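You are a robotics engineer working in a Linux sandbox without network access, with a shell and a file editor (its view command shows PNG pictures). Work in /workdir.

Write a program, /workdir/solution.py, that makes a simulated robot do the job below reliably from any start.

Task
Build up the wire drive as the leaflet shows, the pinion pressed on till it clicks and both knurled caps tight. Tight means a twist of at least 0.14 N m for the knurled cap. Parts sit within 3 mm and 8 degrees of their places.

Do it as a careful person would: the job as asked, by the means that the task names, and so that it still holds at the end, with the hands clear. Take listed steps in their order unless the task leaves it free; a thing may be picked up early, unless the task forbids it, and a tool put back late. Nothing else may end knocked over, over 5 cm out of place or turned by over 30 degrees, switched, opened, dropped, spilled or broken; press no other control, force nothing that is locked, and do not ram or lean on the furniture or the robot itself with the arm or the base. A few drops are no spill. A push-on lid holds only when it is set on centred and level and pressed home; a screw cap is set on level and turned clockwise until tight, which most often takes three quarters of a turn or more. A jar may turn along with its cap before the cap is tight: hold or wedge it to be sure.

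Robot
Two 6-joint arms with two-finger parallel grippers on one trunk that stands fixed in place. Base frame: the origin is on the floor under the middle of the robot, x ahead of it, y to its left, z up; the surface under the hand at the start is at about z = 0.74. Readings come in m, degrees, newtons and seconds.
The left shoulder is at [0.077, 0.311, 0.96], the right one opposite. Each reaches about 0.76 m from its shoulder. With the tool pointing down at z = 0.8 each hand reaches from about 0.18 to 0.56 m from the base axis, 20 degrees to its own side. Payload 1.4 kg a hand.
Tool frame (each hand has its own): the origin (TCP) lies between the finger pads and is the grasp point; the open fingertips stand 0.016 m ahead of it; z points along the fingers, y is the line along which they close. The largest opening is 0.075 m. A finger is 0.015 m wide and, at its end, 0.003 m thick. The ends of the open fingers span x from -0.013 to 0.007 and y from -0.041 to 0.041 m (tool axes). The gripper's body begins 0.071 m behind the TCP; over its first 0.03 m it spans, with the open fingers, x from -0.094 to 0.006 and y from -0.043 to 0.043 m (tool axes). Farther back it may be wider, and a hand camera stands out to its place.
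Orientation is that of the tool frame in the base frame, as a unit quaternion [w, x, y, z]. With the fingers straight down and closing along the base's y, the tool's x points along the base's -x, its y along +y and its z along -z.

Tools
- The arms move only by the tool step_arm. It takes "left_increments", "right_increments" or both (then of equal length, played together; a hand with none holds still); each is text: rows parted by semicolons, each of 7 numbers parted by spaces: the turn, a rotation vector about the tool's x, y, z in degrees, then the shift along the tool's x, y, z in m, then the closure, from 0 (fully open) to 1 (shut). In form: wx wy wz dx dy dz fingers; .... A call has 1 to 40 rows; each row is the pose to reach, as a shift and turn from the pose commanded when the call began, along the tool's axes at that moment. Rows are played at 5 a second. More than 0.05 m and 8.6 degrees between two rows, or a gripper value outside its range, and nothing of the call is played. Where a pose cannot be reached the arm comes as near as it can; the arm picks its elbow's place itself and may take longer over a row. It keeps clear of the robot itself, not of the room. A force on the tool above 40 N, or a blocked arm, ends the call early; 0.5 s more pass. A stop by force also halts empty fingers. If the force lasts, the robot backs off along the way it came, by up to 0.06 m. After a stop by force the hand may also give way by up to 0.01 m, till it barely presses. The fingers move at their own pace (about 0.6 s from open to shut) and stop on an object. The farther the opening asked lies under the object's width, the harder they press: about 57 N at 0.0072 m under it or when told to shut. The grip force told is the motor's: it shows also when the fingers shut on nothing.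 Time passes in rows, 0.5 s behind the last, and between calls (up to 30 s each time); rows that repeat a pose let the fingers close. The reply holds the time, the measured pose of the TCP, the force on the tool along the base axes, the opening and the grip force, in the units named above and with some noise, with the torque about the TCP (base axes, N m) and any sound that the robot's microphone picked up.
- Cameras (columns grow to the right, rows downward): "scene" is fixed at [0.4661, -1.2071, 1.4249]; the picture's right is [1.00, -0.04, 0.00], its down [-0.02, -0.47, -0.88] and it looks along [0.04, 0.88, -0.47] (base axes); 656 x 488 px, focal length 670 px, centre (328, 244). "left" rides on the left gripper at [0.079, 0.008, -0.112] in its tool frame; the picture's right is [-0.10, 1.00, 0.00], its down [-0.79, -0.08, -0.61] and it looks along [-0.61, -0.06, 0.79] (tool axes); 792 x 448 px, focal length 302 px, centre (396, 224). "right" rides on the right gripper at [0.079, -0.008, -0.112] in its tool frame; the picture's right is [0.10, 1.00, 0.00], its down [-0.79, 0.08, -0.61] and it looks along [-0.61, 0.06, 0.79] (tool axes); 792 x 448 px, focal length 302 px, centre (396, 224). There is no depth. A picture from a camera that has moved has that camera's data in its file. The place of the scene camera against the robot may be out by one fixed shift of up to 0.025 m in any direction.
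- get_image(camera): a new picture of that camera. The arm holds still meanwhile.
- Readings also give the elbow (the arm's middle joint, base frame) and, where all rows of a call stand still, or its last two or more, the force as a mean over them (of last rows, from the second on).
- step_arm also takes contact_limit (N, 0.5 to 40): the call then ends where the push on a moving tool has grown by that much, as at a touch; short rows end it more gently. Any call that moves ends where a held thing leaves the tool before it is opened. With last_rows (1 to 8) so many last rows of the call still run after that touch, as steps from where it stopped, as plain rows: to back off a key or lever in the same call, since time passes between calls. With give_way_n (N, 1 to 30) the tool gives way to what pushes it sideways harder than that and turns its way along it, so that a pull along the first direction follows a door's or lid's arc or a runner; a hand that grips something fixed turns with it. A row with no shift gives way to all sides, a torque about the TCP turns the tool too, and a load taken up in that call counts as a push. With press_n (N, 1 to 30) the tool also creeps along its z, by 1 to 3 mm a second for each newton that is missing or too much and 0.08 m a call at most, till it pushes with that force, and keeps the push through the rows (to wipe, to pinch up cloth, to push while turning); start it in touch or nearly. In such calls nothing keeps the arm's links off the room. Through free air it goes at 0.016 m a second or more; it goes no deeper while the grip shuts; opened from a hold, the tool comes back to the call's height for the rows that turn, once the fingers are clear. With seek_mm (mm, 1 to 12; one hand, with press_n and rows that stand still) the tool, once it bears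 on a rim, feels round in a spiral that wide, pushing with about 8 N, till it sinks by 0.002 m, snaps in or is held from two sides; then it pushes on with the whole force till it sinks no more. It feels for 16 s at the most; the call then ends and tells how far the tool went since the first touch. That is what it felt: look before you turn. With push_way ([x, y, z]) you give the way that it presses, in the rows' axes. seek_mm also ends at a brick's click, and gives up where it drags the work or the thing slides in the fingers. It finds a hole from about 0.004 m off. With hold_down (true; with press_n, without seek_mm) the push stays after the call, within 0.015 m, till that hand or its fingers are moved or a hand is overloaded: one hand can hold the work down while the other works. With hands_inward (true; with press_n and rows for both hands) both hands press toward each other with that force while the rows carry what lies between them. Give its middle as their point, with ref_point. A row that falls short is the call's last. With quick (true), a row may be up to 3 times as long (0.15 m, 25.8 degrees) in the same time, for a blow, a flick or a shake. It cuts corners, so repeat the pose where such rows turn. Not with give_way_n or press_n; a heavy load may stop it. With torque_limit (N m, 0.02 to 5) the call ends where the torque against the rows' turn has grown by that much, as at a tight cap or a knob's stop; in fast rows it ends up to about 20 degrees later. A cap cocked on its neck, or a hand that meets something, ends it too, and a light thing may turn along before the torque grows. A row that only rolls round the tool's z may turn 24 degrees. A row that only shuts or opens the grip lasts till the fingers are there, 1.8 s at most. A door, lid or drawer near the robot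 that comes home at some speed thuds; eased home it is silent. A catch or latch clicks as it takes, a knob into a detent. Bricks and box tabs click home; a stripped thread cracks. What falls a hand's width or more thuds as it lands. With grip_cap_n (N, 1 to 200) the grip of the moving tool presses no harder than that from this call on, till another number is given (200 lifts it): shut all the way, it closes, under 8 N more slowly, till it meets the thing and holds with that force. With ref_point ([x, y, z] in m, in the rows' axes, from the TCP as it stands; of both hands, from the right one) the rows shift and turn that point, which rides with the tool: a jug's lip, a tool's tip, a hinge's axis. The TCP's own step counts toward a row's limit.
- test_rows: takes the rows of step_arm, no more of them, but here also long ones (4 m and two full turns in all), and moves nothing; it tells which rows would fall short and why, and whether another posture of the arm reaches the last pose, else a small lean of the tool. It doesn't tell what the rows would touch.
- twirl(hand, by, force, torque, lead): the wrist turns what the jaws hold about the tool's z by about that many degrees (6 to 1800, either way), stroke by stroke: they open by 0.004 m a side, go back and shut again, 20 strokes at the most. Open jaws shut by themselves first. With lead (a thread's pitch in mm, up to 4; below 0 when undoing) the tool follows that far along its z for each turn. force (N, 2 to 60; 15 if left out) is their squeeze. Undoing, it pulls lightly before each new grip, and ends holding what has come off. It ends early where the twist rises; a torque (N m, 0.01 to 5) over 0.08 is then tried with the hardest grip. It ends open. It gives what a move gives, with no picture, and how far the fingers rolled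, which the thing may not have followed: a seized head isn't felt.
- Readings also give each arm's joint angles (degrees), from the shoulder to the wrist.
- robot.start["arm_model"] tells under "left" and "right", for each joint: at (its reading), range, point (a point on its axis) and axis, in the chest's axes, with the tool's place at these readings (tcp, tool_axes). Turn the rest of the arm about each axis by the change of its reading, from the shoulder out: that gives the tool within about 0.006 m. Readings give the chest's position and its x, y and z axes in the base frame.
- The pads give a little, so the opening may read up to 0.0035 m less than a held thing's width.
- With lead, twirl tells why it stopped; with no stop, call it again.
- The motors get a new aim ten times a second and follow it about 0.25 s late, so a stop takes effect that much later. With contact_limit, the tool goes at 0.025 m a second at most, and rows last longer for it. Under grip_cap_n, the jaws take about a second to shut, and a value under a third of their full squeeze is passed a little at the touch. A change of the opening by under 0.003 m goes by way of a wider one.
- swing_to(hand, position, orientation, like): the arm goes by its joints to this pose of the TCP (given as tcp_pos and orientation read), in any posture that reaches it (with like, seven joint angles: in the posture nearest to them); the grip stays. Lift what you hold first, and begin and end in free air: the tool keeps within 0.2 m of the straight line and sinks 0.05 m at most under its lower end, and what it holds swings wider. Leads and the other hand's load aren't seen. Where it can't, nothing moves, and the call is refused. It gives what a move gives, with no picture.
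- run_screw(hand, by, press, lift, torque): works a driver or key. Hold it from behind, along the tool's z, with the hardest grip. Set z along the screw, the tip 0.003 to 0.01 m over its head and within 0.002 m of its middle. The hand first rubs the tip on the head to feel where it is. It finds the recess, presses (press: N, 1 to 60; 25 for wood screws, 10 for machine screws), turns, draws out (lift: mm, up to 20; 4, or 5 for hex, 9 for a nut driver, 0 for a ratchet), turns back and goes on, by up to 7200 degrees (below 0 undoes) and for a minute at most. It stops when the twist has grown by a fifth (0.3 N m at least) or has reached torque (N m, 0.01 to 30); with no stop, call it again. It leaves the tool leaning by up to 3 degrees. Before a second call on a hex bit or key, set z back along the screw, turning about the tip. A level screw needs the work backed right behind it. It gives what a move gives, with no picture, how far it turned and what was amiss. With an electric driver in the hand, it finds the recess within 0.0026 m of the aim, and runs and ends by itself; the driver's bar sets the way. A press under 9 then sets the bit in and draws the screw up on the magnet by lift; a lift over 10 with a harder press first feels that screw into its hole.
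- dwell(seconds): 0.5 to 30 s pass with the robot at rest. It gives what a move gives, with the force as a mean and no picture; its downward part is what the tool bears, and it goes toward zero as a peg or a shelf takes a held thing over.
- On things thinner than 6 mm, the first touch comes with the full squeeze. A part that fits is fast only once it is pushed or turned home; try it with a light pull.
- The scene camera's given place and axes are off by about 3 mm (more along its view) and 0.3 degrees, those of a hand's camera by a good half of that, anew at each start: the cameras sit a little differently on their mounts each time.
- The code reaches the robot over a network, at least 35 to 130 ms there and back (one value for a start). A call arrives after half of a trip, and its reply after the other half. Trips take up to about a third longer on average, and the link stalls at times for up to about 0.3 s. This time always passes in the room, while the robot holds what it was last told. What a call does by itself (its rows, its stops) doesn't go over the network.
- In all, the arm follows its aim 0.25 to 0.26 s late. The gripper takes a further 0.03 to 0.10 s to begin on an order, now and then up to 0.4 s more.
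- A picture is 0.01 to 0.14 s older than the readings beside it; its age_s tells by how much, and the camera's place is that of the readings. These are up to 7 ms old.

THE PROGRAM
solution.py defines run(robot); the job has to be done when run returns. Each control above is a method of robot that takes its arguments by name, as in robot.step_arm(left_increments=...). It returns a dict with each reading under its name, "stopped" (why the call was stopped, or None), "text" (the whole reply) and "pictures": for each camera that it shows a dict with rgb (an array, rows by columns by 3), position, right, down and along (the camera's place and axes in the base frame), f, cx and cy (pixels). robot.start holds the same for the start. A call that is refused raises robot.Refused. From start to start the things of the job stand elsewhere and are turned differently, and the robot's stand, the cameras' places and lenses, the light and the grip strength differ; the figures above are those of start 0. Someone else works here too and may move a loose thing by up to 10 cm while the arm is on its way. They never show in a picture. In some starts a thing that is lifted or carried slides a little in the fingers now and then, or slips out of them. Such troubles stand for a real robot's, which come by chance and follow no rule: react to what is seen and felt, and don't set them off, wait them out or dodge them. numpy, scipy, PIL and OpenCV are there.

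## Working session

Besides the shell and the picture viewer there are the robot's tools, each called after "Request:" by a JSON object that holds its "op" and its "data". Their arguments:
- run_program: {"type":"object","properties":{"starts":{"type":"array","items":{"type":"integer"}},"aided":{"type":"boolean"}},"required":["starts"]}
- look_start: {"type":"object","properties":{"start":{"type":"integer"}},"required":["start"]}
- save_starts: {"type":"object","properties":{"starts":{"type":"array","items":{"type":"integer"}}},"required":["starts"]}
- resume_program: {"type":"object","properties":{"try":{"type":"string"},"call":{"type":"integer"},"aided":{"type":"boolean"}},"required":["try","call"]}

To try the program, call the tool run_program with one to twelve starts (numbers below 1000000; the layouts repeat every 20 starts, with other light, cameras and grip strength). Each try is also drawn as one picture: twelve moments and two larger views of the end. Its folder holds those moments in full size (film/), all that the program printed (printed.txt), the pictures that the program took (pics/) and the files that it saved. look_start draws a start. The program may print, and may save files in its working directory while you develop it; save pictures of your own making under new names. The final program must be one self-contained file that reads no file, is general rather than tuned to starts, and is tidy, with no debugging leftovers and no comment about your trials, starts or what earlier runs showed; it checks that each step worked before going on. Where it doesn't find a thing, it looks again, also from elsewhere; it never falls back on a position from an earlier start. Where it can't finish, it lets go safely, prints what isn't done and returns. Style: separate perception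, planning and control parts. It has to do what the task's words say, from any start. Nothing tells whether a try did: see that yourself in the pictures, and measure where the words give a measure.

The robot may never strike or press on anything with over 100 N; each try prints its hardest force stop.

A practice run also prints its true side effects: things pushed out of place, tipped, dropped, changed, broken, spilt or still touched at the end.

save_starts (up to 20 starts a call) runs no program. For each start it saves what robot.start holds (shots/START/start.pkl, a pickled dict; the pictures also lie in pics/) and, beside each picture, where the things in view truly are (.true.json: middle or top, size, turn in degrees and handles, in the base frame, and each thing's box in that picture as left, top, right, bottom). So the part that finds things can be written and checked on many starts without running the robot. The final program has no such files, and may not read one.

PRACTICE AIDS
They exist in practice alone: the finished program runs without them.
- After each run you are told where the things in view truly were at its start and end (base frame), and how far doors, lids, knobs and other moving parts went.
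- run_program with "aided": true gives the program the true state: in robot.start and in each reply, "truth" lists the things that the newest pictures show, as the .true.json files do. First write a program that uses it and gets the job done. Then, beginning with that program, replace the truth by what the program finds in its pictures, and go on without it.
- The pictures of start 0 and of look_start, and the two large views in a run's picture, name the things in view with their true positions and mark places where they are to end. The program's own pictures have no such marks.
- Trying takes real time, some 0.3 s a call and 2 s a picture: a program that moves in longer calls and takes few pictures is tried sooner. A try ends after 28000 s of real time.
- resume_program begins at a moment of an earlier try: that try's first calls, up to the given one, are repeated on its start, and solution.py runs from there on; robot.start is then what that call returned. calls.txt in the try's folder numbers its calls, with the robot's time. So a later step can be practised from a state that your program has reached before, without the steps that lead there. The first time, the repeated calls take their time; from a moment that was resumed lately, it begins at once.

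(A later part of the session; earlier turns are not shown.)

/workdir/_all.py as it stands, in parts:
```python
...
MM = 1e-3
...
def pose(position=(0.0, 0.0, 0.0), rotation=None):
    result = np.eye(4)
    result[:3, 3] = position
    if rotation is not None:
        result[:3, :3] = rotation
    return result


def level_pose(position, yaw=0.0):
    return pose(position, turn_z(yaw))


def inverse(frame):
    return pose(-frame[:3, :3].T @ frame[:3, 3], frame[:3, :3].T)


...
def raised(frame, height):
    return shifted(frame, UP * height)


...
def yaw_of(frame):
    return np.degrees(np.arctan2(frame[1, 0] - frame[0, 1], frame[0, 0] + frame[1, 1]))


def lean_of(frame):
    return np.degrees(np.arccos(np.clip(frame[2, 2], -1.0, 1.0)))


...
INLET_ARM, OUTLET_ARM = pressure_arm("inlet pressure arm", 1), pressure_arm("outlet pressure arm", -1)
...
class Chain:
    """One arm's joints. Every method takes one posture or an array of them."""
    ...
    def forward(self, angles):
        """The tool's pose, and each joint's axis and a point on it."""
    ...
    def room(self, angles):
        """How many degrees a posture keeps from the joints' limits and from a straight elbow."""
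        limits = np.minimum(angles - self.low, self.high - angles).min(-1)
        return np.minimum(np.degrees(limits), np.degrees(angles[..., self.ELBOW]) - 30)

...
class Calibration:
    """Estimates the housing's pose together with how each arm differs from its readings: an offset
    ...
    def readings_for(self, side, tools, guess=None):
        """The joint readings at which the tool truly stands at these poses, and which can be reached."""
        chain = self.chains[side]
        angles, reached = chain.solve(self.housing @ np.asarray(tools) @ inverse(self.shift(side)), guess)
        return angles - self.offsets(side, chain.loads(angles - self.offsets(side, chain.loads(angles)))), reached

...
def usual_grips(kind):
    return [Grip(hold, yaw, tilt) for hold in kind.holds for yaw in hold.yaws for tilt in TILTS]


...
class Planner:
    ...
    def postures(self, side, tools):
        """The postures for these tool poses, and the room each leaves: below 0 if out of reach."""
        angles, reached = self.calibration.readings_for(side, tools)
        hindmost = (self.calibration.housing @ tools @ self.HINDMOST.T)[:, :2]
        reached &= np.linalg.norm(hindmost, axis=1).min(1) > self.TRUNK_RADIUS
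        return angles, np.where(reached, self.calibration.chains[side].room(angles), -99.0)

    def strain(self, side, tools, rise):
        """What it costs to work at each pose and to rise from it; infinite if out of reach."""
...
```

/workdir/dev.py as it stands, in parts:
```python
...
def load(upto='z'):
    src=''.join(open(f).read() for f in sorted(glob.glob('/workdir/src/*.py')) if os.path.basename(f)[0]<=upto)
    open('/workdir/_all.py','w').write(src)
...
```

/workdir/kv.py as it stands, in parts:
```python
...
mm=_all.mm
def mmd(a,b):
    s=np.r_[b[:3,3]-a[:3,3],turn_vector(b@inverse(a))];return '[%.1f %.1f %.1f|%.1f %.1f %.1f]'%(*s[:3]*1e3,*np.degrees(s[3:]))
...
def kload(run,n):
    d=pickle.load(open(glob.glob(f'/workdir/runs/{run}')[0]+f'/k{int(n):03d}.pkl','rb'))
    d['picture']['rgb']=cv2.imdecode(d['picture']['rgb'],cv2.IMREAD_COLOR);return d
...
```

View /workdir/runs/040_start105/film.png

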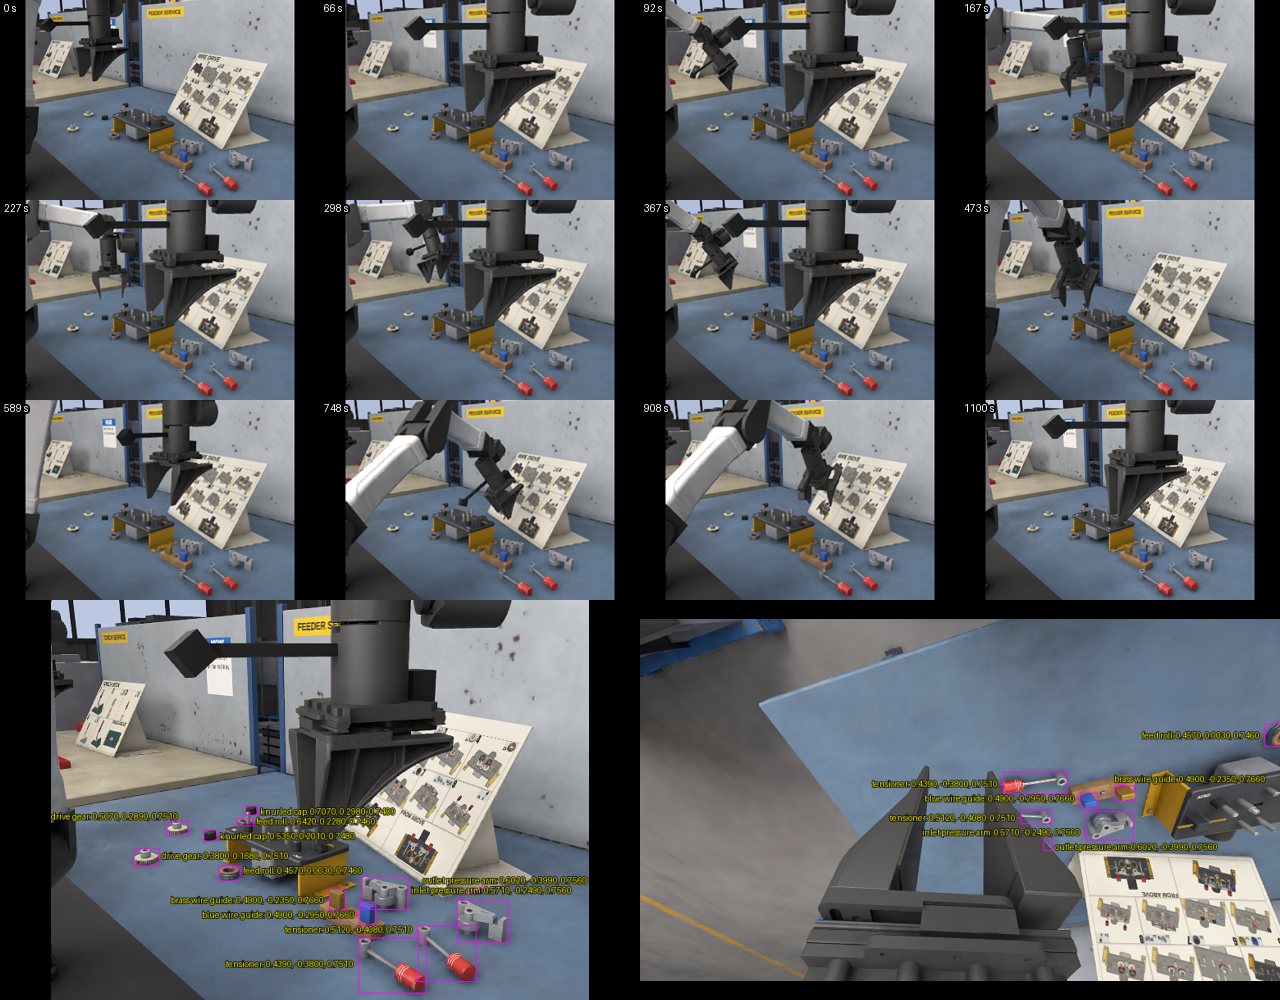

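```bash
cd /workdir && for d in 027_start5 033_start5 038_start45; do echo == $d; grep -E "^(STEP pinion|HOOK|TROUBLE|have pinion)" runs/$d/log.txt | head -8 | cut -c1-200; done; cat kv.py; grep -n "def hook" -A32 src_v5/g_plan.py
```

```text
== 027_start5
have pinion 0.47 [ 89.1  76.6 -68. ] 0 TRUE [ 1.9 -0.6 -0.3] yaw -26 tilt 0
HOOK pinion left [ 89.1  76.6 -68. ] [ 2.1 60.   0. ] call 29 t=91 cpu=78
STEP pinion left hold 0 0 40 yaws -50 -40 from [ 90.7 123.7 -68. ] to [-14.   0.   0.] cost 13 call 35 t=134 cpu=79
TROUBLE the fingers missed the part call 42 t=151 cpu=85
STEP pinion left hold 0 0 44 yaws -80 -40 from [ 89.  120.9 -68. ] to [-14.   0.   0.] cost 18 call 42 t=151 cpu=86
TROUBLE there is no free path call 50 t=165 cpu=92
STEP pinion left hold 0 0 40 yaws -60 -40 from [ 90.2 122.9 -68. ] to [-14.   0.   0.] cost 13 call 57 t=176 cpu=94
TROUBLE there is no free path call 146 t=331 cpu=136
== 033_start5
have pinion 0.44 [ 90.3  75.8 -68. ] 0 TRUE [ 0.7  0.2 -0.3] yaw -26 tilt 0
HOOK pinion left [ 90.3  75.8 -68. ] [ 6.3 59.7  0. ] call 31 t=98 cpu=90
STEP pinion left hold 0 0 30 yaws -50 -40 from [ 95.5 124.6 -68. ] to [-14.   0.   0.] cost 8 call 37 t=146 cpu=92
TROUBLE the grip does not suit the part as it lies call 39 t=151 cpu=98
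STEP pinion left hold 0 0 44 yaws -70 -40 from [ 89.9 115.7 -68. ] to [-14.   0.   0.] cost 26 call 39 t=151 cpu=99
TROUBLE the fingers missed the part call 45 t=171 cpu=105
STEP pinion left hold 0 0 44 yaws -80 -40 from [ 89.7 115.  -68. ] to [-14.   0.   0.] cost 27 call 45 t=171 cpu=106
TROUBLE the part is no longer where it was call 77 t=222 cpu=123
== 038_start45
have pinion 0.24 [  78.2 -201.6  -68. ] 0 TRUE [ 12.8 277.6  -0.3] yaw -26 tilt 0
have pinion 0.52 [ 90.7  76.6 -68. ] 0 TRUE [ 0.3 -0.6 -0.3] yaw -26 tilt 0
HOOK pinion left [ 90.7  76.6 -68. ] [ 2.1 60.   0. ] call 31 t=95 cpu=97
STEP pinion left hold 0 0 35 leans 0 0 yaws -60 -40 from [ 93.4 124.6 -68. ] to [-14.   0.   0.] cost 9 call 37 t=142 cpu=102
TROUBLE the grip does not suit the part as it lies call 39 t=149 cpu=106
STEP pinion left hold 0 0 40 leans 0 0 yaws -80 -40 from [ 85.9 121.2 -68. ] to [-14.   0.   0.] cost 21 call 39 t=149 cpu=109
TROUBLE the fingers missed the part call 47 t=170 cpu=114
TROUBLE no grip suits the part call 47 t=170 cpu=120
"""kv.py run n n n ... [-o overlay] [-f full] [-c x,y,z crop at point] : contact sheet of kept pictures"""
from dev2 import *
import _all
_all.log=lambda *a:None;_all.mm=lambda v:np.round(np.asarray(v)*1e3,1);_all.mmd=lambda a,b:'';_all.keep=lambda *a:None;_all.truly=lambda *a:'';_all.truly_any=lambda *a:'';_all.clock=lambda:''
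mm=_all.mm
def mmd(a,b):
    s=np.r_[b[:3,3]-a[:3,3],turn_vector(b@inverse(a))];return '[%.1f %.1f %.1f|%.1f %.1f %.1f]'%(*s[:3]*1e3,*np.degrees(s[3:]))
KN={k.name:k for k,_ in STEPS}
def kload(run,n):
    d=pickle.load(open(glob.glob(f'/workdir/runs/{run}')[0]+f'/k{int(n):03d}.pkl','rb'))
    d['picture']['rgb']=cv2.imdecode(d['picture']['rgb'],cv2.IMREAD_COLOR);return d
def kscene(d):
    S=Scene();S.loose=[Part(KN[n],f,s) for n,f,s in d['loose']];S.fitted=[Part(KN[n],f) for n,f in d['fitted']];S.holders={KN[n]:f for n,f in d['holders'].items()};return S
def kview(d,things=()):
    T=d['tool'];return View(d['picture'],T@d['mount'],[(s,f,1.2*MM) for s,f in fingers_at(T,d['gap'])+[(PALM,T)]+list(things)])
if __name__=='__main__':
    a=sys.argv[1:];over='-o' in a;full='-f' in a;at=[np.array(eval(x[2:]))*MM for x in a if x.startswith('-c')];sc=([int(x[2:]) for x in a if x.startswith('-s')]+[3])[0]
    a=[x for x in a if x[0]!='-'];ims=[];run=None
    for x in a:
        if '_' in x: run=x;continue
        d=kload(run,x);v=kview(d)
        items=[]
        if over:
            items=[t for t in kscene(d).things() if t[0] is not HOLDER]
            if d['load']: items.append((KN[d['load']].shape,d['tool']@d['held']))
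        if full: im=draw(v,items,1)
        else:
            im=draw(v,items,sc);c=v.project(at[0] if at else apply(d['tool'],[0,0,0.018]));cx,cy=int((792-c[0])*sc),int((448-c[1])*sc)
            im=np.pad(im,((240,240),(320,320),(0,0)));cx=np.clip(cx,0,792*sc);cy=np.clip(cy,0,448*sc);im=im[cy+30:cy+450,cx+40:cx+600].copy()
        ims.append(label(im,f'{run} {x}'))
    sheet(ims,min(2 if full else 3,len(ims)),'/workdir/v/a.png')
272:    def hook(self, part, terrain):
273-        """How to draw out a part that no grip suits: the hand, the tool's pose with its shut fingers
274-        laid flat over the part's far upper edge, and the pull; or None."""
275-        body = apply(part.frame, part.kind.shape.cloud)
276-        crown = body[body[:, 2] > body[:, 2].max() - 2 * MM]
277-        middle, shares, hooks = np.r_[crown[:, :2].mean(0), body[:, 2].max()], np.linspace(0, 1, 5), []
278-        pulls = {way: turn_z(way) @ (-60 * MM, 0, 0) for way in range(-120, 121, 4)}
279-        gaps = {way: np.array([terrain.gap(body + share * pull) for share in shares]) for way, pull in pulls.items()}
280-        for heading, veer, offset in itertools.product(range(-100, 101, 4), (-20, 0, 20), (-5 * MM, 0, 5 * MM)):
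281-            pull, gap = pulls[heading + veer], gaps[heading + veer]
282-            if gap.min() < min(gap[0] - 1.5 * MM, 4 * MM):
283-                continue
284-            ahead, aside, _ = ((crown - middle) @ turn_z(heading)).T
285-            tip = middle + turn_z(heading) @ (ahead[np.abs(aside) < 7 * MM].max(initial=0) + 9 * MM, offset, 0)
286-            rotations = [tool_rotation(heading, tilt) @ turn_z(roll) for tilt in (45, 52, 58, 63) for roll in (-90, 90)]
287-            tools = np.array([pose(tip + share * pull - r @ FINGERTIP, r) for r in rotations for share in shares])
288-            crowding = np.maximum(4 - terrain.clearance(tools, hand_cloud(0.0), 0.8 * MM) / MM, 0)
289-            awkwardness = 0.1 * abs(veer) + (0.4 * abs(offset) - np.minimum(gap, 30 * MM).mean()) / MM
290-            for side in self.calibration.chains:
291-                costs = self.strain(side, tools, HOVER) + np.where(crowding < 3.5, 6 * crowding, np.inf)
292-                for tool, way in zip(tools[::len(shares)], costs.reshape(len(rotations), -1)):
293-                    hooks.append((way.mean() + awkwardness, side, tool, pull))
294-        return min((hook for hook in hooks if np.isfinite(hook[0])), key=lambda hook: hook[0], default=[None])[1:]
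295-
296-    def stroke(self, cap, terrain):
297-        """The longest clockwise turn of a cap about its axis: the hand, the tool's pose at the start,
298-        and the angle; or None. The elbow stays well bent, since a stretched arm wanders."""
299-        frames = np.array([cap @ level_pose((0, 0, 0), -spin) for spin in range(0, 720, 6)])
300-        grips, strokes = usual_grips(CAP), []
301-        for side in self.calibration.chains:
302-            for grip, costs in zip(grips, np.tile(self.costs(side, frames[:60], grips, HOVER, terrain, STROKE_PLAY), 2)):
303-                postures = self.postures(side, frames @ grip.tool)[0]
304-                good = np.r_[np.abs(np.diff(postures, axis=0)).max(1) < 0.2, False] & (costs < 12)
```

```bash
cd /workdir && for d in 038_start45 033_start5; do echo == $d; sed -n '/^HOOK/,+75p' runs/$d/log.txt | head -76 | grep -v -E "housing|  pic" | cut -c1-220; done
```

```text
== 038_start45
HOOK pinion left [ 90.7  76.6 -68. ] [ 2.1 60.   0. ] call 31 t=95 cpu=97
    l rows 18  miss [-0.6  0.8 -0.1] F [-2.8  0.2  1.1] T [ 3. -2.  0.] gap 0.0 
    l rows 8  miss [-0.7  0.8 -1. ] F [-2.4 -0.2 -0.2] T [-5.  0.  0.] gap 0.0 
    l rows 33 {'contact_limit': 20} miss [ 0.9 -3.3  5.8] F [-2.7 -0.5  2.2] T [-8. -1. -1.] gap 0.0 
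    l rows 8  miss [-0.2  0.6 -3.9] F [ 0.1 -0.1 -0.5] T [ 1. -8. -5.] gap 0.0 
STEP pinion left hold 0 0 35 leans 0 0 yaws -60 -40 from [ 93.4 124.6 -68. ] to [-14.   0.   0.] cost 9 call 37 t=142 cpu=102
    l rows 17  miss [-1.9 -0.2  1.3] F [-2.2  0.5  1.3] T [-4.  0.  3.] gap 31.9 
  locate 0.67 76 [-0.6 1.3 -0.3|0.0 0.1 0.1] TRUE [ 1.1 -0.2 -0. ] yaw -24 tilt 0
TROUBLE the grip does not suit the part as it lies call 39 t=149 cpu=106
STEP pinion left hold 0 0 40 leans 0 0 yaws -80 -40 from [ 85.9 121.2 -68. ] to [-14.   0.   0.] cost 21 call 39 t=149 cpu=109
    l rows 7  miss [0.5 0.3 1.6] F [-4.3  0.1  0.1] T [ 2. -1.  1.] gap 23.1 
  locate 0.74 80 [0.1 -0.9 -0.4|-0.0 0.1 -0.0] TRUE [-0.5 -2.2  0.1] yaw -24 tilt 0
    l rows 3  miss [-0.7  0.4  2. ] F [-4.   0.6  0.9] T [0. 2. 1.] gap 34.0 
  locate 0.73 76 [-1.2 -1.9 0.2|0.0 0.2 -0.0] TRUE [ 0.7 -0.4 -0.5] yaw -24 tilt 0
    l rows 7 {'contact_limit': 15} miss [-0.   0.3  0.9] F [-5.6  1.1  1. ] T [-1. -2. -2.] gap 34.0 
  at grip [0.8 0.9 -1.5|0.1 -0.2 -0.3]
    l rows 1 {'contact_limit': 10} miss [-1.2  0.8 -2.6] F [ 3.3  0.2 -0.8] T [-2.  2. -7.] gap 34.0 
  at grip [-1.2 0.6 -3.2|0.1 0.1 -0.3]
    l rows 1 {'contact_limit': 10} miss [-2.3  0.8 -2.9] F [ 4.4 -0.4 -0.1] T [-2.  0. -2.] gap 34.0 
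  at grip [-2.3 0.8 -2.8|0.2 0.2 -0.3]
    l rows 6  miss [ 0.4  0.1 -2. ] F [ 3.4 -0.9 -0.6] T [ 2. -8.  5.] gap 34.0 
TROUBLE the fingers missed the part call 47 t=170 cpu=114
TROUBLE no grip suits the part call 47 t=170 cpu=120
    l rows 14  miss [-1.1 -0.1 -2.2] F [ 3.  -1.3  0.9] T [ 0.  2. -2.] gap 74.7 
    l rows 13  miss [0.  0.7 0.8] F [-2.5 -0.1 -0.4] T [ 1. -2.  2.] gap 74.7 
    l rows 14  miss [-1.3  1.  -1.1] F [-0.1  0.6 -0.3] T [ 1. -1. -3.] gap 74.7 
EXAMINE pinion [ 87.4 121.3 -57.2] 2 [35, 35, 7] [ 85.7 122.4 -57.2] lean 1.6 TRUE [ 1.3 -1.4 -0.8] tilt 0 call 53 t=201 cpu=149
STEP pinion left hold 0 0 40 leans 0 0 yaws -77 -40 from [ 85.7 122.4 -68. ] to [-14.   0.   0.] cost 20 call 53 t=201 cpu=150
    l rows 14  miss [0.1 0.2 1.8] F [ 0.3 -0.1  1.1] T [-3.  3. -1.] gap 22.7 
  locate 0.73 76 [0.1 -1.8 -0.2|-0.0 0.0 -0.0] TRUE [ 1.1  0.4 -0.1] yaw -24 tilt 0
    l rows 3  miss [-1.3 -0.   2.6] F [ 0.5 -0.2  1.4] T [ 2.  3. -2.] gap 22.7 
  locate 0.77 75 [0.3 -0.2 -0.5|0.0 0.1 -0.0] TRUE [0.8 0.6 0.2] yaw -24 tilt 0
    l rows 7 {'contact_limit': 15} miss [-1.5  0.5  2. ] F [-4.   2.4  0.4] T [-8.  3. -5.] gap 22.7 
  at grip [-0.6 1.5 -0.9|-0.4 -0.1 -0.3]
    l rows 1 {'contact_limit': 10} miss [-1.6  1.7  0.8] F [-4.9  1.9  1.3] T [-13.  -2.  -5.] gap 22.7 
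  at grip [-0.4 1.3 -0.8|-0.0 -0.2 -0.2]
    l rows 1 {'grip_cap_n': 200} miss [-0.9  1.   0.8] F [-4.1  2.9  1.3] T [-11.  -5.  -5.] gap 16.9 
  held 50 0.61 [-0.2 0.1 -0.8|-0.0 0.1 0.0] 0.61  TRUE [0.8 2.9 1. ] yaw -25 tilt 0
    l rows 3 {'contact_limit': 25} miss [-1.   1.8 -4. ] F [-0.7  0.1 -1.2] T [ 1. -2.  1.] gap 16.9 
    l rows 13  miss [-2.2  0.8  1. ] F [-0.3 -0.9  0.5] T [-1.  2. -4.] gap 16.9 
  held 60 0.73 [-0.0 0.2 -0.1|-0.1 0.0 0.0] 0.73  0.73  TRUE [ 0.8 -0.7  0. ] yaw 11 tilt 0
    l rows 4  miss [-1.4  1.4 -1.1] F [-2.5  1.6 -1.4] T [ 1.  4. -1.] gap 16.9 
  held 60 0.82 [-0.0 0.1 0.1|-0.2 -0.1 0.0] 0.81  0.82  TRUE [ 0.6 -0.8 -0.5] yaw 12 tilt 1
  aligned [-2.6 0.8 18.2|0.5 0.2 -0.1]
    l rows 1  miss [-1.5  0.9 -0.5] F [-0.8  1.7 -0.9] T [1. 2. 1.] gap 16.9 
  aligned [-0.1 0.1 17.9|0.2 0.1 -0.3]
    l rows 5 {'contact_limit': 14} miss [-1.   1.4  0.1] F [-1.2 -1.   0.2] T [3. 2. 1.] gap 16.9 
  held 60 0.80 [-0.0 0.0 0.1|-0.2 -0.1 0.0] 0.80  0.80  TRUE [ 0.3 -0.3 -0.1] yaw 12 tilt 1
== 033_start5
HOOK pinion left [ 90.3  75.8 -68. ] [ 6.3 59.7  0. ] call 31 t=98 cpu=90
    l rows 18  miss [0.1 0.2 0.9] F [-1.2  0.2  1.8] T [1. 1. 2.] gap 0.0 
    l rows 8  miss [-1.   1.3  1.8] F [-5.   1.   0.9] T [-1.  1. -4.] gap 0.0 
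    l rows 33 {'contact_limit': 20} miss [-0.3 -2.2  6.8] F [-4.2 -0.5  2.9] T [-6. -3. -2.] gap 0.0 
    l rows 8  miss [ 0.3  0.2 -2.8] F [-2.5 -0.2  1. ] T [ 4. -4. -1.] gap 0.0 
STEP pinion left hold 0 0 30 yaws -50 -40 from [ 95.5 124.6 -68. ] to [-14.   0.   0.] cost 8 call 37 t=146 cpu=92
    l rows 17  miss [-1.1 -0.5  2.3] F [0.2 1.3 0.6] T [-4.  1.  0.] gap 30.2 
  locate 0.68 78 [0.3 -0.5 -0.3|0.0 0.1 0.0] TRUE [1.1 0.3 0. ] yaw -24 tilt 0
TROUBLE the grip does not suit the part as it lies call 39 t=151 cpu=98
STEP pinion left hold 0 0 44 yaws -70 -40 from [ 89.9 115.7 -68. ] to [-14.   0.   0.] cost 26 call 39 t=151 cpu=99
    l rows 8  miss [-1.7  0.6 -3.1] F [-0.5 -0.5 -1.5] T [4. 3. 3.] gap 23.0 
  locate 0.77 85 [-0.0 0.0 -0.1|-0.0 0.0 0.0] TRUE [-0.8 -0.8 -0.2] yaw -24 tilt 0
    l rows 3  miss [-0.1  2.1  1.2] F [0.2 1.1 0.6] T [ 3.  2. -5.] gap 23.0 
  locate 0.76 78 [-2.2 -1.8 -0.5|-0.0 -0.0 -0.0] TRUE [1.3 1.  0.2] yaw -24 tilt 0
    l rows 7 {'contact_limit': 15} miss [-0.3  5.6  5.7] F [ 1.   1.1 -0.8] T [-4.  2. -5.] gap 23.0 stopped in row 7 (left hand): LIMIT
  at grip [0.7 3.9 4.2|0.5 -0.0 0.2]
    l rows 7  miss [ 0.4  1.  -1.4] F [ 0.1 -1.1 -0.7] T [ 1. -2.  4.] gap 23.0 
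TROUBLE the fingers missed the part call 45 t=171 cpu=105
STEP pinion left hold 0 0 44 yaws -80 -40 from [ 89.7 115.  -68. ] to [-14.   0.   0.] cost 27 call 45 t=171 cpu=106
    l swing 1  miss [-0.   0.3 -1.3] F [-0.3  0.3  0.2] T [ 2. -1.  1.] gap 23.0 
    l rows 6  miss [ 1.9 -0.3  1.2] F [-3.3  0.   0.6] T [ 2. -1.  3.] gap 23.0 
  locate 0.80 87 [-0.0 0.1 -0.9|-0.0 0.1 -0.0] TRUE [-0.8 -0.4  0.6] yaw -24 tilt 0
    l rows 3  miss [ 0.6 -0.2  2.9] F [-0.7  0.4  1.6] T [2. 2. 2.] gap 23.0 
  locate 0.77 84 [-1.2 -1.5 -0.4|0.0 0.0 -0.0] TRUE [0.5 1.1 0.1] yaw -24 tilt 0
    l rows 7 {'contact_limit': 15} miss [-0.7  0.7  2.2] F [0.4 0.8 1.6] T [-8.  7. -5.] gap 23.0 
  at grip [-0.1 0.6 -1.1|-0.1 -0.0 -0.2]
    l rows 1 {'grip_cap_n': 200} miss [-0.   0.2  1.8] F [ 3.3 -0.1  2.8] T [1. 4. 0.] gap 16.7 
  held 57 0.66 [-0.1 -0.2 -0.5|0.1 0.1 0.0] 0.72  TRUE [ 1.2 -0.1  0.5] yaw -25 tilt 0
    l rows 4 {'contact_limit': 25} miss [-0.1  0.1 -3.9] F [ 3.4 -0.3 -1.5] T [ 2.  0. -4.] gap 16.7 
    l rows 14  miss [-2.7  0.9  0.3] F [ 0.3 -0.2  1.8] T [-2.  1. -2.] gap 16.7 
  held 57 0.83 [0.2 -0.3 -0.2|-0.0 0.0 0.0] 0.86  0.86  TRUE [ 0.7 -1.1 -0.3] yaw 14 tilt 0
    l rows 4  miss [-2.8  0.8 -1.2] F [-0.1 -0.2  0.3] T [ 2.  3. -5.] gap 16.7 
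  held 57 0.80 [0.2 -0.3 -0.0|-0.2 -0.0 0.0] 0.82  0.83  TRUE [ 0.7 -0.2 -0.5] yaw 15 tilt 1
  aligned [-3.7 1.2 18.2|0.5 0.6 -0.3]
    l rows 1  miss [-2.  -0.3 -1. ] F [-2.5  2.  -0.6] T [-1.  0. -6.] gap 16.7 
  aligned [0.6 -0.8 17.0|0.3 0.4 -0.5]
    l rows 1  miss [-2.2  0.3 -2.7] F [ 2.  -1.6 -1.2] T [3. 1. 1.] gap 16.7 
  aligned [-0.9 0.8 15.4|0.6 0.7 -0.5]
    l rows 1  miss [-2.2  1.3 -3.5] F [-0.6 -0.2 -2.8] T [ 1. -1.  0.] gap 16.7 
    l rows 4 {'contact_limit': 14} miss [-2.1  0.7 -0.2] F [0.  0.2 0.7] T [ 3.  1. -2.] gap 16.7 
  held 57 0.86 [-0.0 -0.2 -0.0|-0.1 0.1 0.1] 0.87  0.87  TRUE [ 0.8 -0.3 -0.5] yaw 15 tilt 1
  entered [-0.8 0.3 12.2|0.3 0.6 -0.2]
    l rows 3  miss [-0.8 -0.1 -3.4] F [ 0.8 -0.7 -0.8] T [-3.  1. -3.] gap 16.7 
    l rows 4  miss [-1.9  1.3 -1.7] F [ 1.3 -0.2 -0.5] T [ 5.  5. -3.] gap 16.7 
  held 57 0.73 [0.0 -0.1 -0.0|-0.0 0.1 0.0] 0.74  0.74  TRUE [ 0.7 -0.1 -0. ] yaw 15 tilt 0
  aligned [-2.7 3.1 16.7|0.4 0.5 0.1]
    l rows 1  miss [-1.5  0.7 -0.3] F [-1.1  1.4 -0.3] T [ 0. -2. -3.] gap 16.7 
  aligned [1.1 -0.5 18.4|0.1 0.1 -0.1]
    l rows 1  miss [-0.8  0.5  0.1] F [ 0.3 -1.  -0.1] T [ 2.  2. -3.] gap 16.7 
  aligned [0.3 0.1 17.6|0.2 0.2 -0.1]
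    l rows 5 {'contact_limit': 14} miss [-0.8  0.3  0.2] F [0.7 0.2 1. ] T [ 5.  3. -2.] gap 16.7 
```

```bash
cd /workdir && export OMP_NUM_THREADS=1 OPENBLAS_NUM_THREADS=1 && cat dev2.py | head -30; cat > t38.py <<'E'
from kv import *
run='040_start102';d=kload(run,96);start=pickle.load(open(f'runs/{run}/start.pkl','rb'))
C=Calibration({s:Chain(start,s) for s in('right','left')});C.__dict__.update(d['cal']);P=Planner(C)
print(np.degrees(d['angles']),np.degrees(C.chains['right'].low),np.degrees(C.chains['right'].high))
print(mmd(np.eye(4),d['correction']), mm(d['held'][:3,3]))
print('load',mm((d['tool']@d['held'])[:3,3]),yaw_of(d['tool']@d['held']),lean_of(d['tool']@d['held']))
seat=pose(np.array((52,-13,0))*MM)@level_pose((0,0,0),3*OUTLET_ARM.swing)
for h in (44,40,35.5,30,0,74):
  for cor in (np.eye(4),d['correction']):
    T=inverse(cor)@raised(seat,h*MM)@inverse(d['held'])
    a,r=C.readings_for('right',[T],d['angles']);print(h,np.degrees(a).round(1),r,C.chains['right'].room(a))
for h in (0,10,20,30):
    a,r=C.readings_for('right',[inverse(d['correction'])@raised(d['tool'],h*MM)],d['angles']);print(h,np.degrees(a).round(1),r,C.chains['right'].room(a))
E
python t38.py; grep -E "^STEP.*pressure" runs/040*/log.txt | cut -c1-150
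```

```text
from dev import *
np.set_printoptions(precision=1,suppress=True,linewidth=200)
KINDS=dict(pinion=PINION,gear=GEAR,roll=ROLL,cap=CAP,blue=BLUE_GUIDE,brass=BRASS_GUIDE,inlet=INLET_ARM,outlet=OUTLET_ARM,tensioner=TENSIONER)
HTRUE=pose((0.52,-0.05,0.808))
def tframe(t):
    k=[v for n,v in KINDS.items() if n in t['name']][0]
    yaw=0 if k.is_round else t['yaw']+90
    off={INLET_ARM:(0.0122,-0.0292),OUTLET_ARM:(0.0122,0.0292),TENSIONER:(-0.0445,0)}.get(k,(0,0))
    half={PINION:10.3,GEAR:11,ROLL:6,CAP:8.3,BLUE_GUIDE:8.7,BRASS_GUIDE:8.7,INLET_ARM:16.3,OUTLET_ARM:16.3,TENSIONER:11}[k]
    return k,inverse(HTRUE)@level_pose(t['centre'],yaw)@pose((*off,-half*MM))
def tparts(truth): return [Part(*tframe(t)) for t in truth or () if any(n in t['name'] for n in KINDS)]
[ 17.2  63.8  29.3  73.8  59.8 -60.3] [-148.  -88.    2.  -88.    2. -118.] [173. 118. 175.  88. 178. 118.]
[-3.5 0.3 -2.3|0.1 0.1 -0.1] [-0.8 -7.1 47.2]
load [ 44.4 -16.7  41.9] 2.6009133276720338 0.7443593936891413
44 [[ 17.3  66.   25.2  75.1  59.5 -60.4]] [ True] [-4.8]
44 [[ 17.2  70.   22.2  79.9  59.5 -60.6]] [False] [-7.8]
40 [[ 17.3  65.2  27.7  73.4  59.5 -60.4]] [ True] [-2.3]
40 [[ 17.2  69.2  22.1  78.   59.5 -60.7]] [False] [-7.9]
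35.5 [[ 17.3  64.5  30.1  71.7  59.5 -60.4]] [ True] [0.1]
35.5 [[ 17.2  68.   22.6  75.7  59.5 -60.7]] [ True] [-7.4]
30 [[ 17.3  63.9  32.5  69.9  59.5 -60.4]] [ True] [2.5]
30 [[ 17.2  66.6  26.5  73.1  59.5 -60.7]] [ True] [-3.5]
0 [[ 17.3  62.9  41.4  62.   59.5 -60.4]] [ True] [11.4]
0 [[ 17.2  64.4  37.7  64.1  59.5 -60.7]] [ True] [7.7]
74 [[ 17.2 143.3  22.5 193.4  59.5 -60. ]] [False] [-105.4]
74 [[ 17.1  90.8  86.  219.   59.4 -60.3]] [False] [-131.]
0 [[ 17.2  63.8  29.3  73.8  59.8 -60.3]] [ True] [-0.7]
10 [[ 17.2  66.2  22.2  78.5  59.8 -60.3]] [ True] [-7.8]
20 [[ 17.2  68.8  22.2  83.9  59.8 -60.3]] [False] [-7.8]
30 [[ 17.2  74.5  22.2  96.8  59.8 -60.2]] [False] [-8.8]
runs/040_start100/log.txt:STEP inlet pressure arm right hold 0 0 35 leans 0 0 yaws -10 0 from [ 118.2 -214.7  -68. ] to [52. 13.  0.] cost 15 call 350
runs/040_start100/log.txt:STEP outlet pressure arm right hold 0 0 25 leans 0 0 yaws -21 0 from [ 124.4 -341.4  -68. ] to [ 52. -13.   0.] cost 13 call
runs/040_start101/log.txt:STEP inlet pressure arm right hold 2 45 30 leans 0 0 yaws -26 0 from [  93.7 -192.1  -68. ] to [52. 13.  0.] cost 15 call 36
runs/040_start101/log.txt:STEP outlet pressure arm right hold 0 0 25 leans 0 0 yaws 13 0 from [ 121.9 -239.9  -68. ] to [ 52. -13.   0.] cost 13 call 
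runs/040_start102/log.txt:STEP inlet pressure arm right hold 0 0 35 leans 0 0 yaws -19 0 from [  40.7 -250.6  -68. ] to [52. 13.  0.] cost 19 call 352
runs/040_start102/log.txt:STEP outlet pressure arm right hold 0 0 44 leans 0 0 yaws -3 0 from [ 196.6 -233.7  -68. ] to [ 52. -13.   0.] cost 25 call 
runs/040_start102/log.txt:STEP outlet pressure arm right hold 1 78 35 leans 0 0 yaws -35 0 from [ 133.7 -229.5  -68. ] to [ 52. -13.   0.] cost 15 cal
runs/040_start103/log.txt:STEP inlet pressure arm right hold 0 0 35 leans 0 0 yaws 13 0 from [  69.2 -246.3  -68. ] to [52. 13.  0.] cost 15 call 339 
runs/040_start103/log.txt:STEP outlet pressure arm right hold 0 0 44 leans 0 0 yaws 18 0 from [ 187.9 -259.   -68. ] to [ 52. -13.   0.] cost 24 call 
runs/040_start104/log.txt:STEP inlet pressure arm right hold 2 45 30 leans 0 0 yaws -1 20 from [ 106.3 -162.7  -68. ] to [ -80. -100.  -68.] cost 35 c
runs/040_start104/log.txt:STEP inlet pressure arm left hold 1 -78 44 leans 0 0 yaws 20 0 from [-80.2 -98.6 -68. ] to [52. 13.  0.] cost 17 call 370 t=
runs/040_start104/log.txt:STEP outlet pressure arm right hold 0 0 30 leans 0 0 yaws 15 0 from [  60.1 -212.7  -68. ] to [ 52. -13.   0.] cost 14 call 
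```

```bash
cd /workdir && cat src/e_find.py src/e_stray.py
```

```text
# ----------------------------------------------------------------------------
# Perception: finding the housing, and finding parts on the bench by their colours
# ----------------------------------------------------------------------------

SEARCH_MIDDLE = (0.52, -0.04, 0.74 + PLATE_HEIGHT)
WORK_AREA = np.array([(-0.30, -0.56), (0.32, 0.60)])

# Each stuff's brightness, red over green and green over blue, as logarithms
# against those of the bench, and how much they vary.
STUFFS = {
    "bench": ((-0.1, 0.0, 0.0), (0.35, 0.045, 0.045)),
    "steel": ((0.28, 0.15, 0.14), (0.28, 0.05, 0.045)),
    "cream": ((0.44, 0.20, 0.25), (0.22, 0.05, 0.05)),
    "black": ((-0.65, 0.17, 0.16), (0.28, 0.07, 0.07)),
    "orange": ((0.14, 0.60, 0.48), (0.28, 0.17, 0.2)),
    "red": ((0.0, 1.0, 0.19), (0.4, 0.3, 0.09)),
    "brass": ((-0.05, 0.38, 0.85), (0.4, 0.1, 0.17)),
    "wood": ((0.0, 0.41, 0.44), (0.28, 0.055, 0.07)),
    "blue": ((0.0, -0.27, -0.38), (0.35, 0.12, 0.11)),
}
GROUNDS = ("bench", "wood")


def grid(area, step, height):
    xs, ys = (np.arange(low, high, step) for low, high in np.transpose(area))
    return np.c_[np.stack(np.meshgrid(xs, ys), axis=-1).reshape(-1, 2), np.full(len(xs) * len(ys), height)]


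def find_housing(view):
    priors = [level_pose((x, y, 0)) for x in (-0.08, 0, 0.08) for y in (-0.08, 0, 0.08)]
    return search_shape(view, HOUSING, priors, spread((25, 25, 10), (3, 3, 7)), 8)


class Palette:
    """How likely each pixel of a view shows each stuff."""

    def __init__(self, view):
        self.view = view
        logs = np.log(view.image + 8) @ np.float32([[1 / 3, 1, 0], [1 / 3, -1, 1], [1 / 3, 0, -1]])
        ground = grid(WORK_AREA, 0.01, BENCH)
        columns, rows = view.project(ground[view.shows(ground)]).astype(int).T
        samples = logs[rows, columns] if len(rows) > 30 else logs.reshape(-1, 3)
        blueness = -samples[:, 1] - samples[:, 2]
        logs -= np.median(samples[blueness > np.percentile(blueness, 80) - 0.12], axis=0)
        benchlike = np.exp(-0.5 * np.sum((logs / np.float32((0.45, 0.04, 0.04))) ** 2, axis=2))
        light, cover = (cv2.blur(cv2.blur(layer, (45, 45)), (45, 45))
                        for layer in (logs[..., 0] * benchlike, benchlike))
        logs[..., 0] -= light / (cover + 0.05)
        likes = {stuff: np.exp(-0.5 * np.sum(((logs - np.float32(mean)) / np.float32(deviation)) ** 2, axis=2))
                 for stuff, (mean, deviation) in STUFFS.items()}
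        total = sum(likes.values()) + 0.004
        self.shares = {stuff: like / total for stuff, like in likes.items()}
        self.shares["shiny"] = np.maximum(self.shares["steel"], 0.6 * (1 - self.shares["bench"] - self.shares["red"]))

    def share(self, stuff, points):
        return self.view.sample(self.shares[stuff], points)

    def likeness(self, kind, origins, rotation):
        """How well the colours bear out a part of this kind at each origin, from 0 to 1."""
        score = np.ones(len(origins))
        for stuff, spots in kind.spots.items():
            hopeful = score > 0.3
            points = origins[hopeful, None] + spots @ rotation.T
            share = self.share(stuff, points)
            if stuff in GROUNDS:
                share = 0.17 + 0.83 * np.maximum(share, self.share(stuff, points + UP * kind.height))
            score[hopeful] *= 0.1 + 0.9 * share.mean(1)
        return score

    def guesses(self, kind, area, count):
        """The likeliest places within an area, each as a list of upright poses that differ in yaw."""
        stuff, spots = next(iter(kind.spots.items()))
        anchors = grid(area, 2.5 * MM, BENCH + kind.rest + spots[0, 2])
        anchors = anchors[self.share(stuff, anchors) > 0.4]
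        anchors = anchors[self.view.shows(anchors) & (np.linalg.norm(anchors - self.view.camera[:3, 3], axis=1) < 0.52)]
        trials = []
        for yaw in kind.yaws:
            origins = anchors - turn_z(yaw) @ spots[0]
            middles = origins + turn_z(yaw) @ kind.shape.middle
            scores = self.likeness(kind, origins, turn_z(yaw))
            trials.append(np.c_[scores, np.full(len(origins), yaw), origins, middles])
        trials, places = np.vstack(trials), []
        trials = trials[trials[:, 0] > 0.3]
        trials = trials[np.argsort(-trials[:, 0])]
        while len(places) < count and len(trials):
            near = np.linalg.norm(trials[:, 5:] - trials[0, 5:], axis=1) < 20 * MM
            rivals, trials, poses = trials[near], trials[~near], []
            while len(poses) < 5 and len(rivals):
                poses.append(level_pose(rivals[0, 2:5], rivals[0, 1]))
                rivals = rivals[(np.abs(wrap(rivals[:, 1] - rivals[0, 1])) > 10) & (rivals[:, 0] > 0.8 * rivals[0, 0])]
            places.append(poses)
        return places


class Part:
    """A part, with how well the best picture bore it out and from how far that was taken."""

    def __init__(self, kind, frame, score=1.0, distance=0.0):
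        self.kind, self.frame, self.score, self.distance = kind, frame, score, distance

    @property
    def middle(self):
        return apply(self.frame, self.kind.shape.middle)

    @property
    def is_stray(self):
        return not self.kind.is_laid_out(self.frame)

    @property
    def rise(self):
        """How far to lift it before it is carried off."""
        return HOVER + self.kind.entry * (self.middle[2] > BENCH + 22 * MM)

    def is_like(self, other):
        angle = distance_between(self.kind.spun_like(self.frame, other.frame), other.frame)[1]
        return self.kind is other.kind and np.linalg.norm(self.middle - other.middle) < 12 * MM and angle < 20

    def meets(self, other):
        return self.kind.shape.meets(self.frame, other.kind.shape, other.frame)


def sight_part(palette, kind, guesses):
    """The part that a picture may show near one of these poses; its score joins its colours' and its edges'."""
    view, guess = palette.view, guesses[0]
    if kind.rest:
        view = view.behind(HOLDER, guess)
    fit = search_shape(view, kind.shape, guesses, resting_doubt(guess, 3), 2)
    score = fit.score * palette.likeness(kind, fit.frame[None, :3, 3], fit.frame[:3, :3])[0]
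    return Part(kind, slid_to(guess, fit.frame), score, distance_between(view.camera, guess)[0])


# ----------------------------------------------------------------------------
# Perception: finding a stray part, which may lie anywhere and in any pose
# ----------------------------------------------------------------------------

PLATE_AREA = np.array([(-0.045, -0.115), (0.08, 0.115)])


def axes_along(way):
    """A rotation whose z axis points this way."""
    first = Shape.spokes(way, 1)[0]
    return np.transpose([first, np.cross(way, first), way])


def fill(canvas, pixels, value=1.0):
    cv2.fillConvexPoly(canvas, cv2.convexHull(np.int32(np.clip(pixels, -4000, 4000) * 16)), value, shift=4)


class Templates:
    """A kind's silhouette and edges as seen from all round, as spectra to correlate with a picture.
    An edge is a complex number with twice its angle."""

    SIDE, RADIUS = 96, 21

    def __init__(self, kind):
        self.shape, self.cell = kind.shape, kind.shape.size / self.RADIUS
        if kind.is_round:
            polar, azimuth = np.linspace(0, np.pi, 17), 0.0
        else:
            polar, azimuth = np.arccos(np.linspace(-1, 1, 260)), np.arange(260) * np.pi * (3 - np.sqrt(5))
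        ways = np.c_[np.sin(polar) * np.cos(azimuth), np.sin(polar) * np.sin(azimuth), np.cos(polar)]
        self.axes = np.array([axes_along(way) for way in ways])
        self.spectra = fft.rfft2(fft.ifftshift(np.float32([self.drawn(axes) for axes in self.axes]), (2, 3))).conj()

    def drawn(self, axes):
        def flat(points):
            return (points - self.shape.middle) @ axes[:, :2] / self.cell + self.SIDE / 2

        body, edges = np.zeros((self.SIDE, self.SIDE)), np.zeros((self.SIDE, self.SIDE), complex)
        for *_, corners in self.shape.solids:
            fill(body, flat(corners))
        rim = cv2.dilate(body, np.ones((7, 7))) - body
        points, tangents, _ = self.shape.edges(self.shape.middle - 0.3 * axes[:, 2])
        along = tangents @ axes[:, :2] @ (1, 1j)
        for share in np.linspace(-0.4, 0.4, 5):
            columns, rows = np.round(flat(points + share * Shape.SPACING * MM * tangents)).astype(int).T
            np.add.at(edges, (rows, columns), 0.3 * along * np.exp(1j * np.angle(along)) / np.abs(along).sum())
        layers = body / body.sum() - rim / rim.sum(), edges.real, edges.imag
        return [cv2.GaussianBlur(layer, (0, 0), 0.7) for layer in layers]

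    def matches(self, view, evidence, anchor):
        """Yields the poses around a point that suit the picture best, each after its score; no long thing
        on end. The picture is redrawn as if the level of that point were seen from afar."""
        ray = unit(anchor - view.camera[:3, 3])
        cells = np.moveaxis(np.mgrid[:2 * self.SIDE, :2 * self.SIDE][::-1], 0, -1) / 2 - 0.25 - self.SIDE / 2
        inner = slice(self.RADIUS + 3, self.SIDE - self.RADIUS - 2)
        for spin in range(0, 360, 10):
            axes = axes_along(ray) @ turn_z(spin)
            steps = self.cell * (axes[:, :2].T - np.outer(axes[2, :2], ray) / ray[2])
            pixels = np.float32(view.project(anchor + cells @ steps))
            colours = view.colours(pixels)
            likeness, novelty = cv2.split(cv2.remap(evidence, pixels, None, cv2.INTER_LINEAR))
            right, down = (cv2.Sobel(colours, cv2.CV_32F, *order, scale=0.125) for order in ((1, 0), (0, 1)))
            edges = -np.einsum("yxc,yxc->yx", *[right + 1j * down] * 2)
            edges /= np.abs(edges) + (2 * FAINT_EDGE) ** 2
            layers = [cv2.resize(layer * novelty, None, fx=0.5, fy=0.5, interpolation=cv2.INTER_AREA)
                      for layer in (likeness, edges.real, edges.imag)]
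            low = np.flatnonzero(np.max(self.axes @ axes[2] @ (self.shape.middle - self.shape.corners).T, 1) < 41 * MM)
            scores = fft.irfft2(np.einsum("tlyx,lyx->tyx", self.spectra[low], fft.rfft2(layers)))[:, inner, inner]
            for best in np.argsort(-scores.max((1, 2)))[:5]:
                row, column = np.unravel_index(scores[best].argmax(), scores[best].shape)
                middle = anchor + (np.array([column, row]) + inner.start - self.SIDE / 2) @ steps
                yield scores[best].max(), pose(middle, axes @ self.axes[low[best]].T) @ pose(-self.shape.middle)


class StrayFinder:
    """Looks for a part of one kind in a view whose screens are all known things. Its evidence tells
    for each pixel how well the colour suits the part, and how likely something unknown shows there.
    A true part has `ground` around it, unlike one drawn on the leaflet."""

    def __init__(self, view, kind):
        self.view, self.kind, self.shape = view, kind, kind.shape
        shares, slab = Palette(view).shares, HOUSING.solids[0]
        novelty, plate = np.ones(view.rgb.shape[:2], np.float32), np.zeros(view.rgb.shape[:2], np.float32)
        solids = [(apply(frame, solid[3]), solid is slab) for shape, frame, _ in view.screens for solid in shape.solids]
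        for corners, is_slab in sorted(solids, key=lambda solid: solid[0][:, 2].max()):
            fill(novelty, view.project(corners), 1.0 if is_slab else 0.25)
        fill(plate, view.project(slab[3]))
        self.stuff = shares[next(iter(kind.spots))]
        likeness = np.maximum(self.stuff, 0.55 * (1 - shares["bench"] - shares["black"] * plate))
        self.evidence, self.ground = np.dstack([likeness, novelty]), np.maximum(shares["bench"], plate)

    def anchors(self, suspect):
        """Suspect points over the bench and the plate where the kind's colour shows, the clearest first."""
        points = np.vstack([grid(WORK_AREA, 3 * MM, BENCH + 11 * MM), grid(PLATE_AREA, 3 * MM, 11 * MM)])
        points = points[suspect(points) & (np.linalg.norm(points - self.view.camera[:3, 3], axis=1) < 0.45)]
        novel = np.float32(self.stuff * (self.evidence[..., 1] > 0.5))
        strength = self.view.sample(cv2.GaussianBlur(novel, (0, 0), 3) - 0.7 * cv2.blur(novel, (91, 91)), points)
        strength *= self.view.sample(cv2.blur(self.ground, (91, 91)), points) > 0.15
        points = points[np.argsort(-strength)[:np.sum(strength > 0.2)]]
        points = points[self.view.shows(points)]
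        while len(points):
            yield points[0]
            points = points[np.linalg.norm(points - points[0], axis=1) > self.shape.size]

    def grounded(self, frame, ground):
        """The pose slid along the line of sight till the part rests at this height."""
        ray = apply(frame, self.shape.middle) - self.view.camera[:3, 3]
        return shifted(frame, ray * (ground - apply(frame, self.shape.corners)[:, 2].min()) / ray[2])

    def merit(self, fit):
        """How much of the picture a fit explains, by its edges and its colours; below 0 if it is poor."""
        body = np.zeros(self.stuff.shape, np.float32)
        for *_, corners in self.shape.solids:
            fill(body, self.view.project(apply(fit.frame, corners)))
        rim = cv2.dilate(body, np.ones((25, 25))) - body
        likeness, setting = (np.average(layer, weights=area * self.evidence[..., 1] + 1e-6)
                             for layer, area in ((self.evidence[..., 0], body), (self.ground, rim)))
        return fit.count * (fit.score * min(1.0, likeness / 0.4, setting / 0.25) - 0.45)

    def refined(self, frame, shift=4, angle=8):
        return search_shape(self.view, self.shape, [frame], carried(spread(shift, angle), pose(-self.shape.middle)), 2)

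    def distinct(self, frames, count):
        parts = []
        for frame in frames:
            part = Part(self.kind, self.kind.right_way_up(frame))
            if len(parts) < count and not any(part.is_like(other) for other in parts):
                parts.append(part)
        return parts

    def find(self, suspect):
        """The few likeliest parts near suspect points, the best first."""
        templates, trials = templates_of(self.kind), []
        for anchor in itertools.islice(self.anchors(suspect), 16 if self.kind.is_round else 5):
            trials += [(score, self.grounded(frame, BENCH if anchor[2] < 0 else 0.0))
                       for score, frame in templates.matches(self.view, self.evidence, anchor)]
        trials.sort(key=lambda trial: -trial[0])
        fits = [self.refined(part.frame) for part in self.distinct([frame for _, frame in trials], 20)]
        if fits and self.kind is TENSIONER:
            best = max(fits, key=self.merit).frame
            fits += [self.refined(self.kind.rolled(best, angle), 2, 4) for angle in range(12, 180, 12)]
        merits = [self.merit(fit) for fit in fits]
        return self.distinct([fits[i].frame for i in np.argsort(merits)[::-1] if merits[i] > 8], 3)


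templates_of = functools.lru_cache(None)(Templates)


def joint_fit(finders, frame):
    """The pose near this one that several views agree on, and its merit. One view tells distance poorly."""
    middle = finders[0].shape.middle
    for doubt in ((4, 8), (1.5, 3)):
        fits = [finder.refined(frame, *doubt) for finder in finders]
        merits = [finder.merit(fit) for finder, fit in zip(finders, fits)]
        information, pull = np.linalg.inv(spread(20, 20)), np.zeros(6)
        for finder, fit, merit in zip(finders, fits, merits):
            ray = np.r_[middle - apply(inverse(fit.frame), finder.view.camera[:3, 3]), 0, 0, 0]
            noise = carried(spread(0.7, 1.5), pose(-middle)) + 0.001 * np.outer(ray, ray)
            weight = np.linalg.inv(fit.covariance + noise)
            information += (merit > 0) * weight
            pull += (merit > 0) * weight @ step_between(frame, fit.frame)
        frame = nudged(frame, np.linalg.solve(information, pull))
    return frame, sum(merits)
```

```bash
cd /workdir && export OMP_NUM_THREADS=1 OPENBLAS_NUM_THREADS=1 && cat > t38.py <<'E'
from kv import *
run='040_start102';start=pickle.load(open(f'runs/{run}/start.pkl','rb'))
for n in (92,95,96):
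    d=kload(run,n)
    C=Calibration({s:Chain(start,s) for s in('right','left')});C.__dict__.update(d['cal']);P=Planner(C)
    g=[g for g in usual_grips(OUTLET_ARM) if g.hold is OUTLET_ARM.holds[1] and g.yaw==78]
    seat=pose(np.array((52,-13,0))*MM)
    for x in g[6:]:
        a,r=P.postures('right',np.array([raised(seat,h*MM)@level_pose((0,0,0),s)@x.tool for h,s in ((0,0),(44,0),(44,3))]));print(n,x.tilt,r.round(1),P.strain('right',(seat@x.tool)[None],44*MM))
    if d['held'] is not None: print(mmd(inverse(g[8].tool),d['held']))
ch=C.chains['right']
for e in (10,14,18,22,26,30,32,34,36,38,42,50):
    _,ax,pt=ch.forward(np.radians([0,60,e,70,90,0]));print(e,(np.linalg.norm((pt[3]-pt[1])*(1,0,1))*1e3).round(1))
E
python t38.py
```

```text
92 20 [-99. -99. -99.] [inf]
92 25 [-99. -99. -99.] [inf]
92 30 [  9.1 -99.  -99. ] [inf]
92 35 [19.   8.3  1. ] [9.]
92 40 [26.6 18.5 12.8] [8.3]
92 44 [31.8 24.9 19.5] [10.1]
92 50 [38.5 33.  27.7] [12.7]
92 55 [40.5 38.9 33.5] [14.9]
[18.1 -15.2 -9.5|-41.7 4.5 -65.9]
95 20 [-99. -99. -99.] [inf]
95 25 [-99. -99. -99.] [inf]
95 30 [  9.2 -99.  -99. ] [inf]
95 35 [19.1  8.4  1.2] [8.9]
95 40 [26.7 18.6 12.9] [8.3]
95 44 [31.8 25.  19.6] [10.1]
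95 50 [38.6 33.1 27.8] [12.7]
95 55 [40.6 39.  33.6] [14.9]
[2.8 0.0 -0.7|0.3 4.9 -0.1]
96 20 [-99. -99. -99.] [inf]
96 25 [-99. -99. -99.] [inf]
96 30 [  8.9 -99.  -99. ] [inf]
96 35 [18.9  8.1  0.7] [9.2]
96 40 [26.6 18.4 12.7] [8.3]
96 44 [31.7 24.9 19.4] [10.1]
96 50 [38.5 33.  27.6] [12.7]
96 55 [40.6 38.9 33.5] [14.9]
[2.9 -0.4 -0.5|0.9 5.1 0.3]
10 515.9
14 516.2
18 515.9
22 514.9
26 513.3
30 511.1
32 509.7
34 508.2
36 506.5
38 504.7
42 500.6
50 490.6
```

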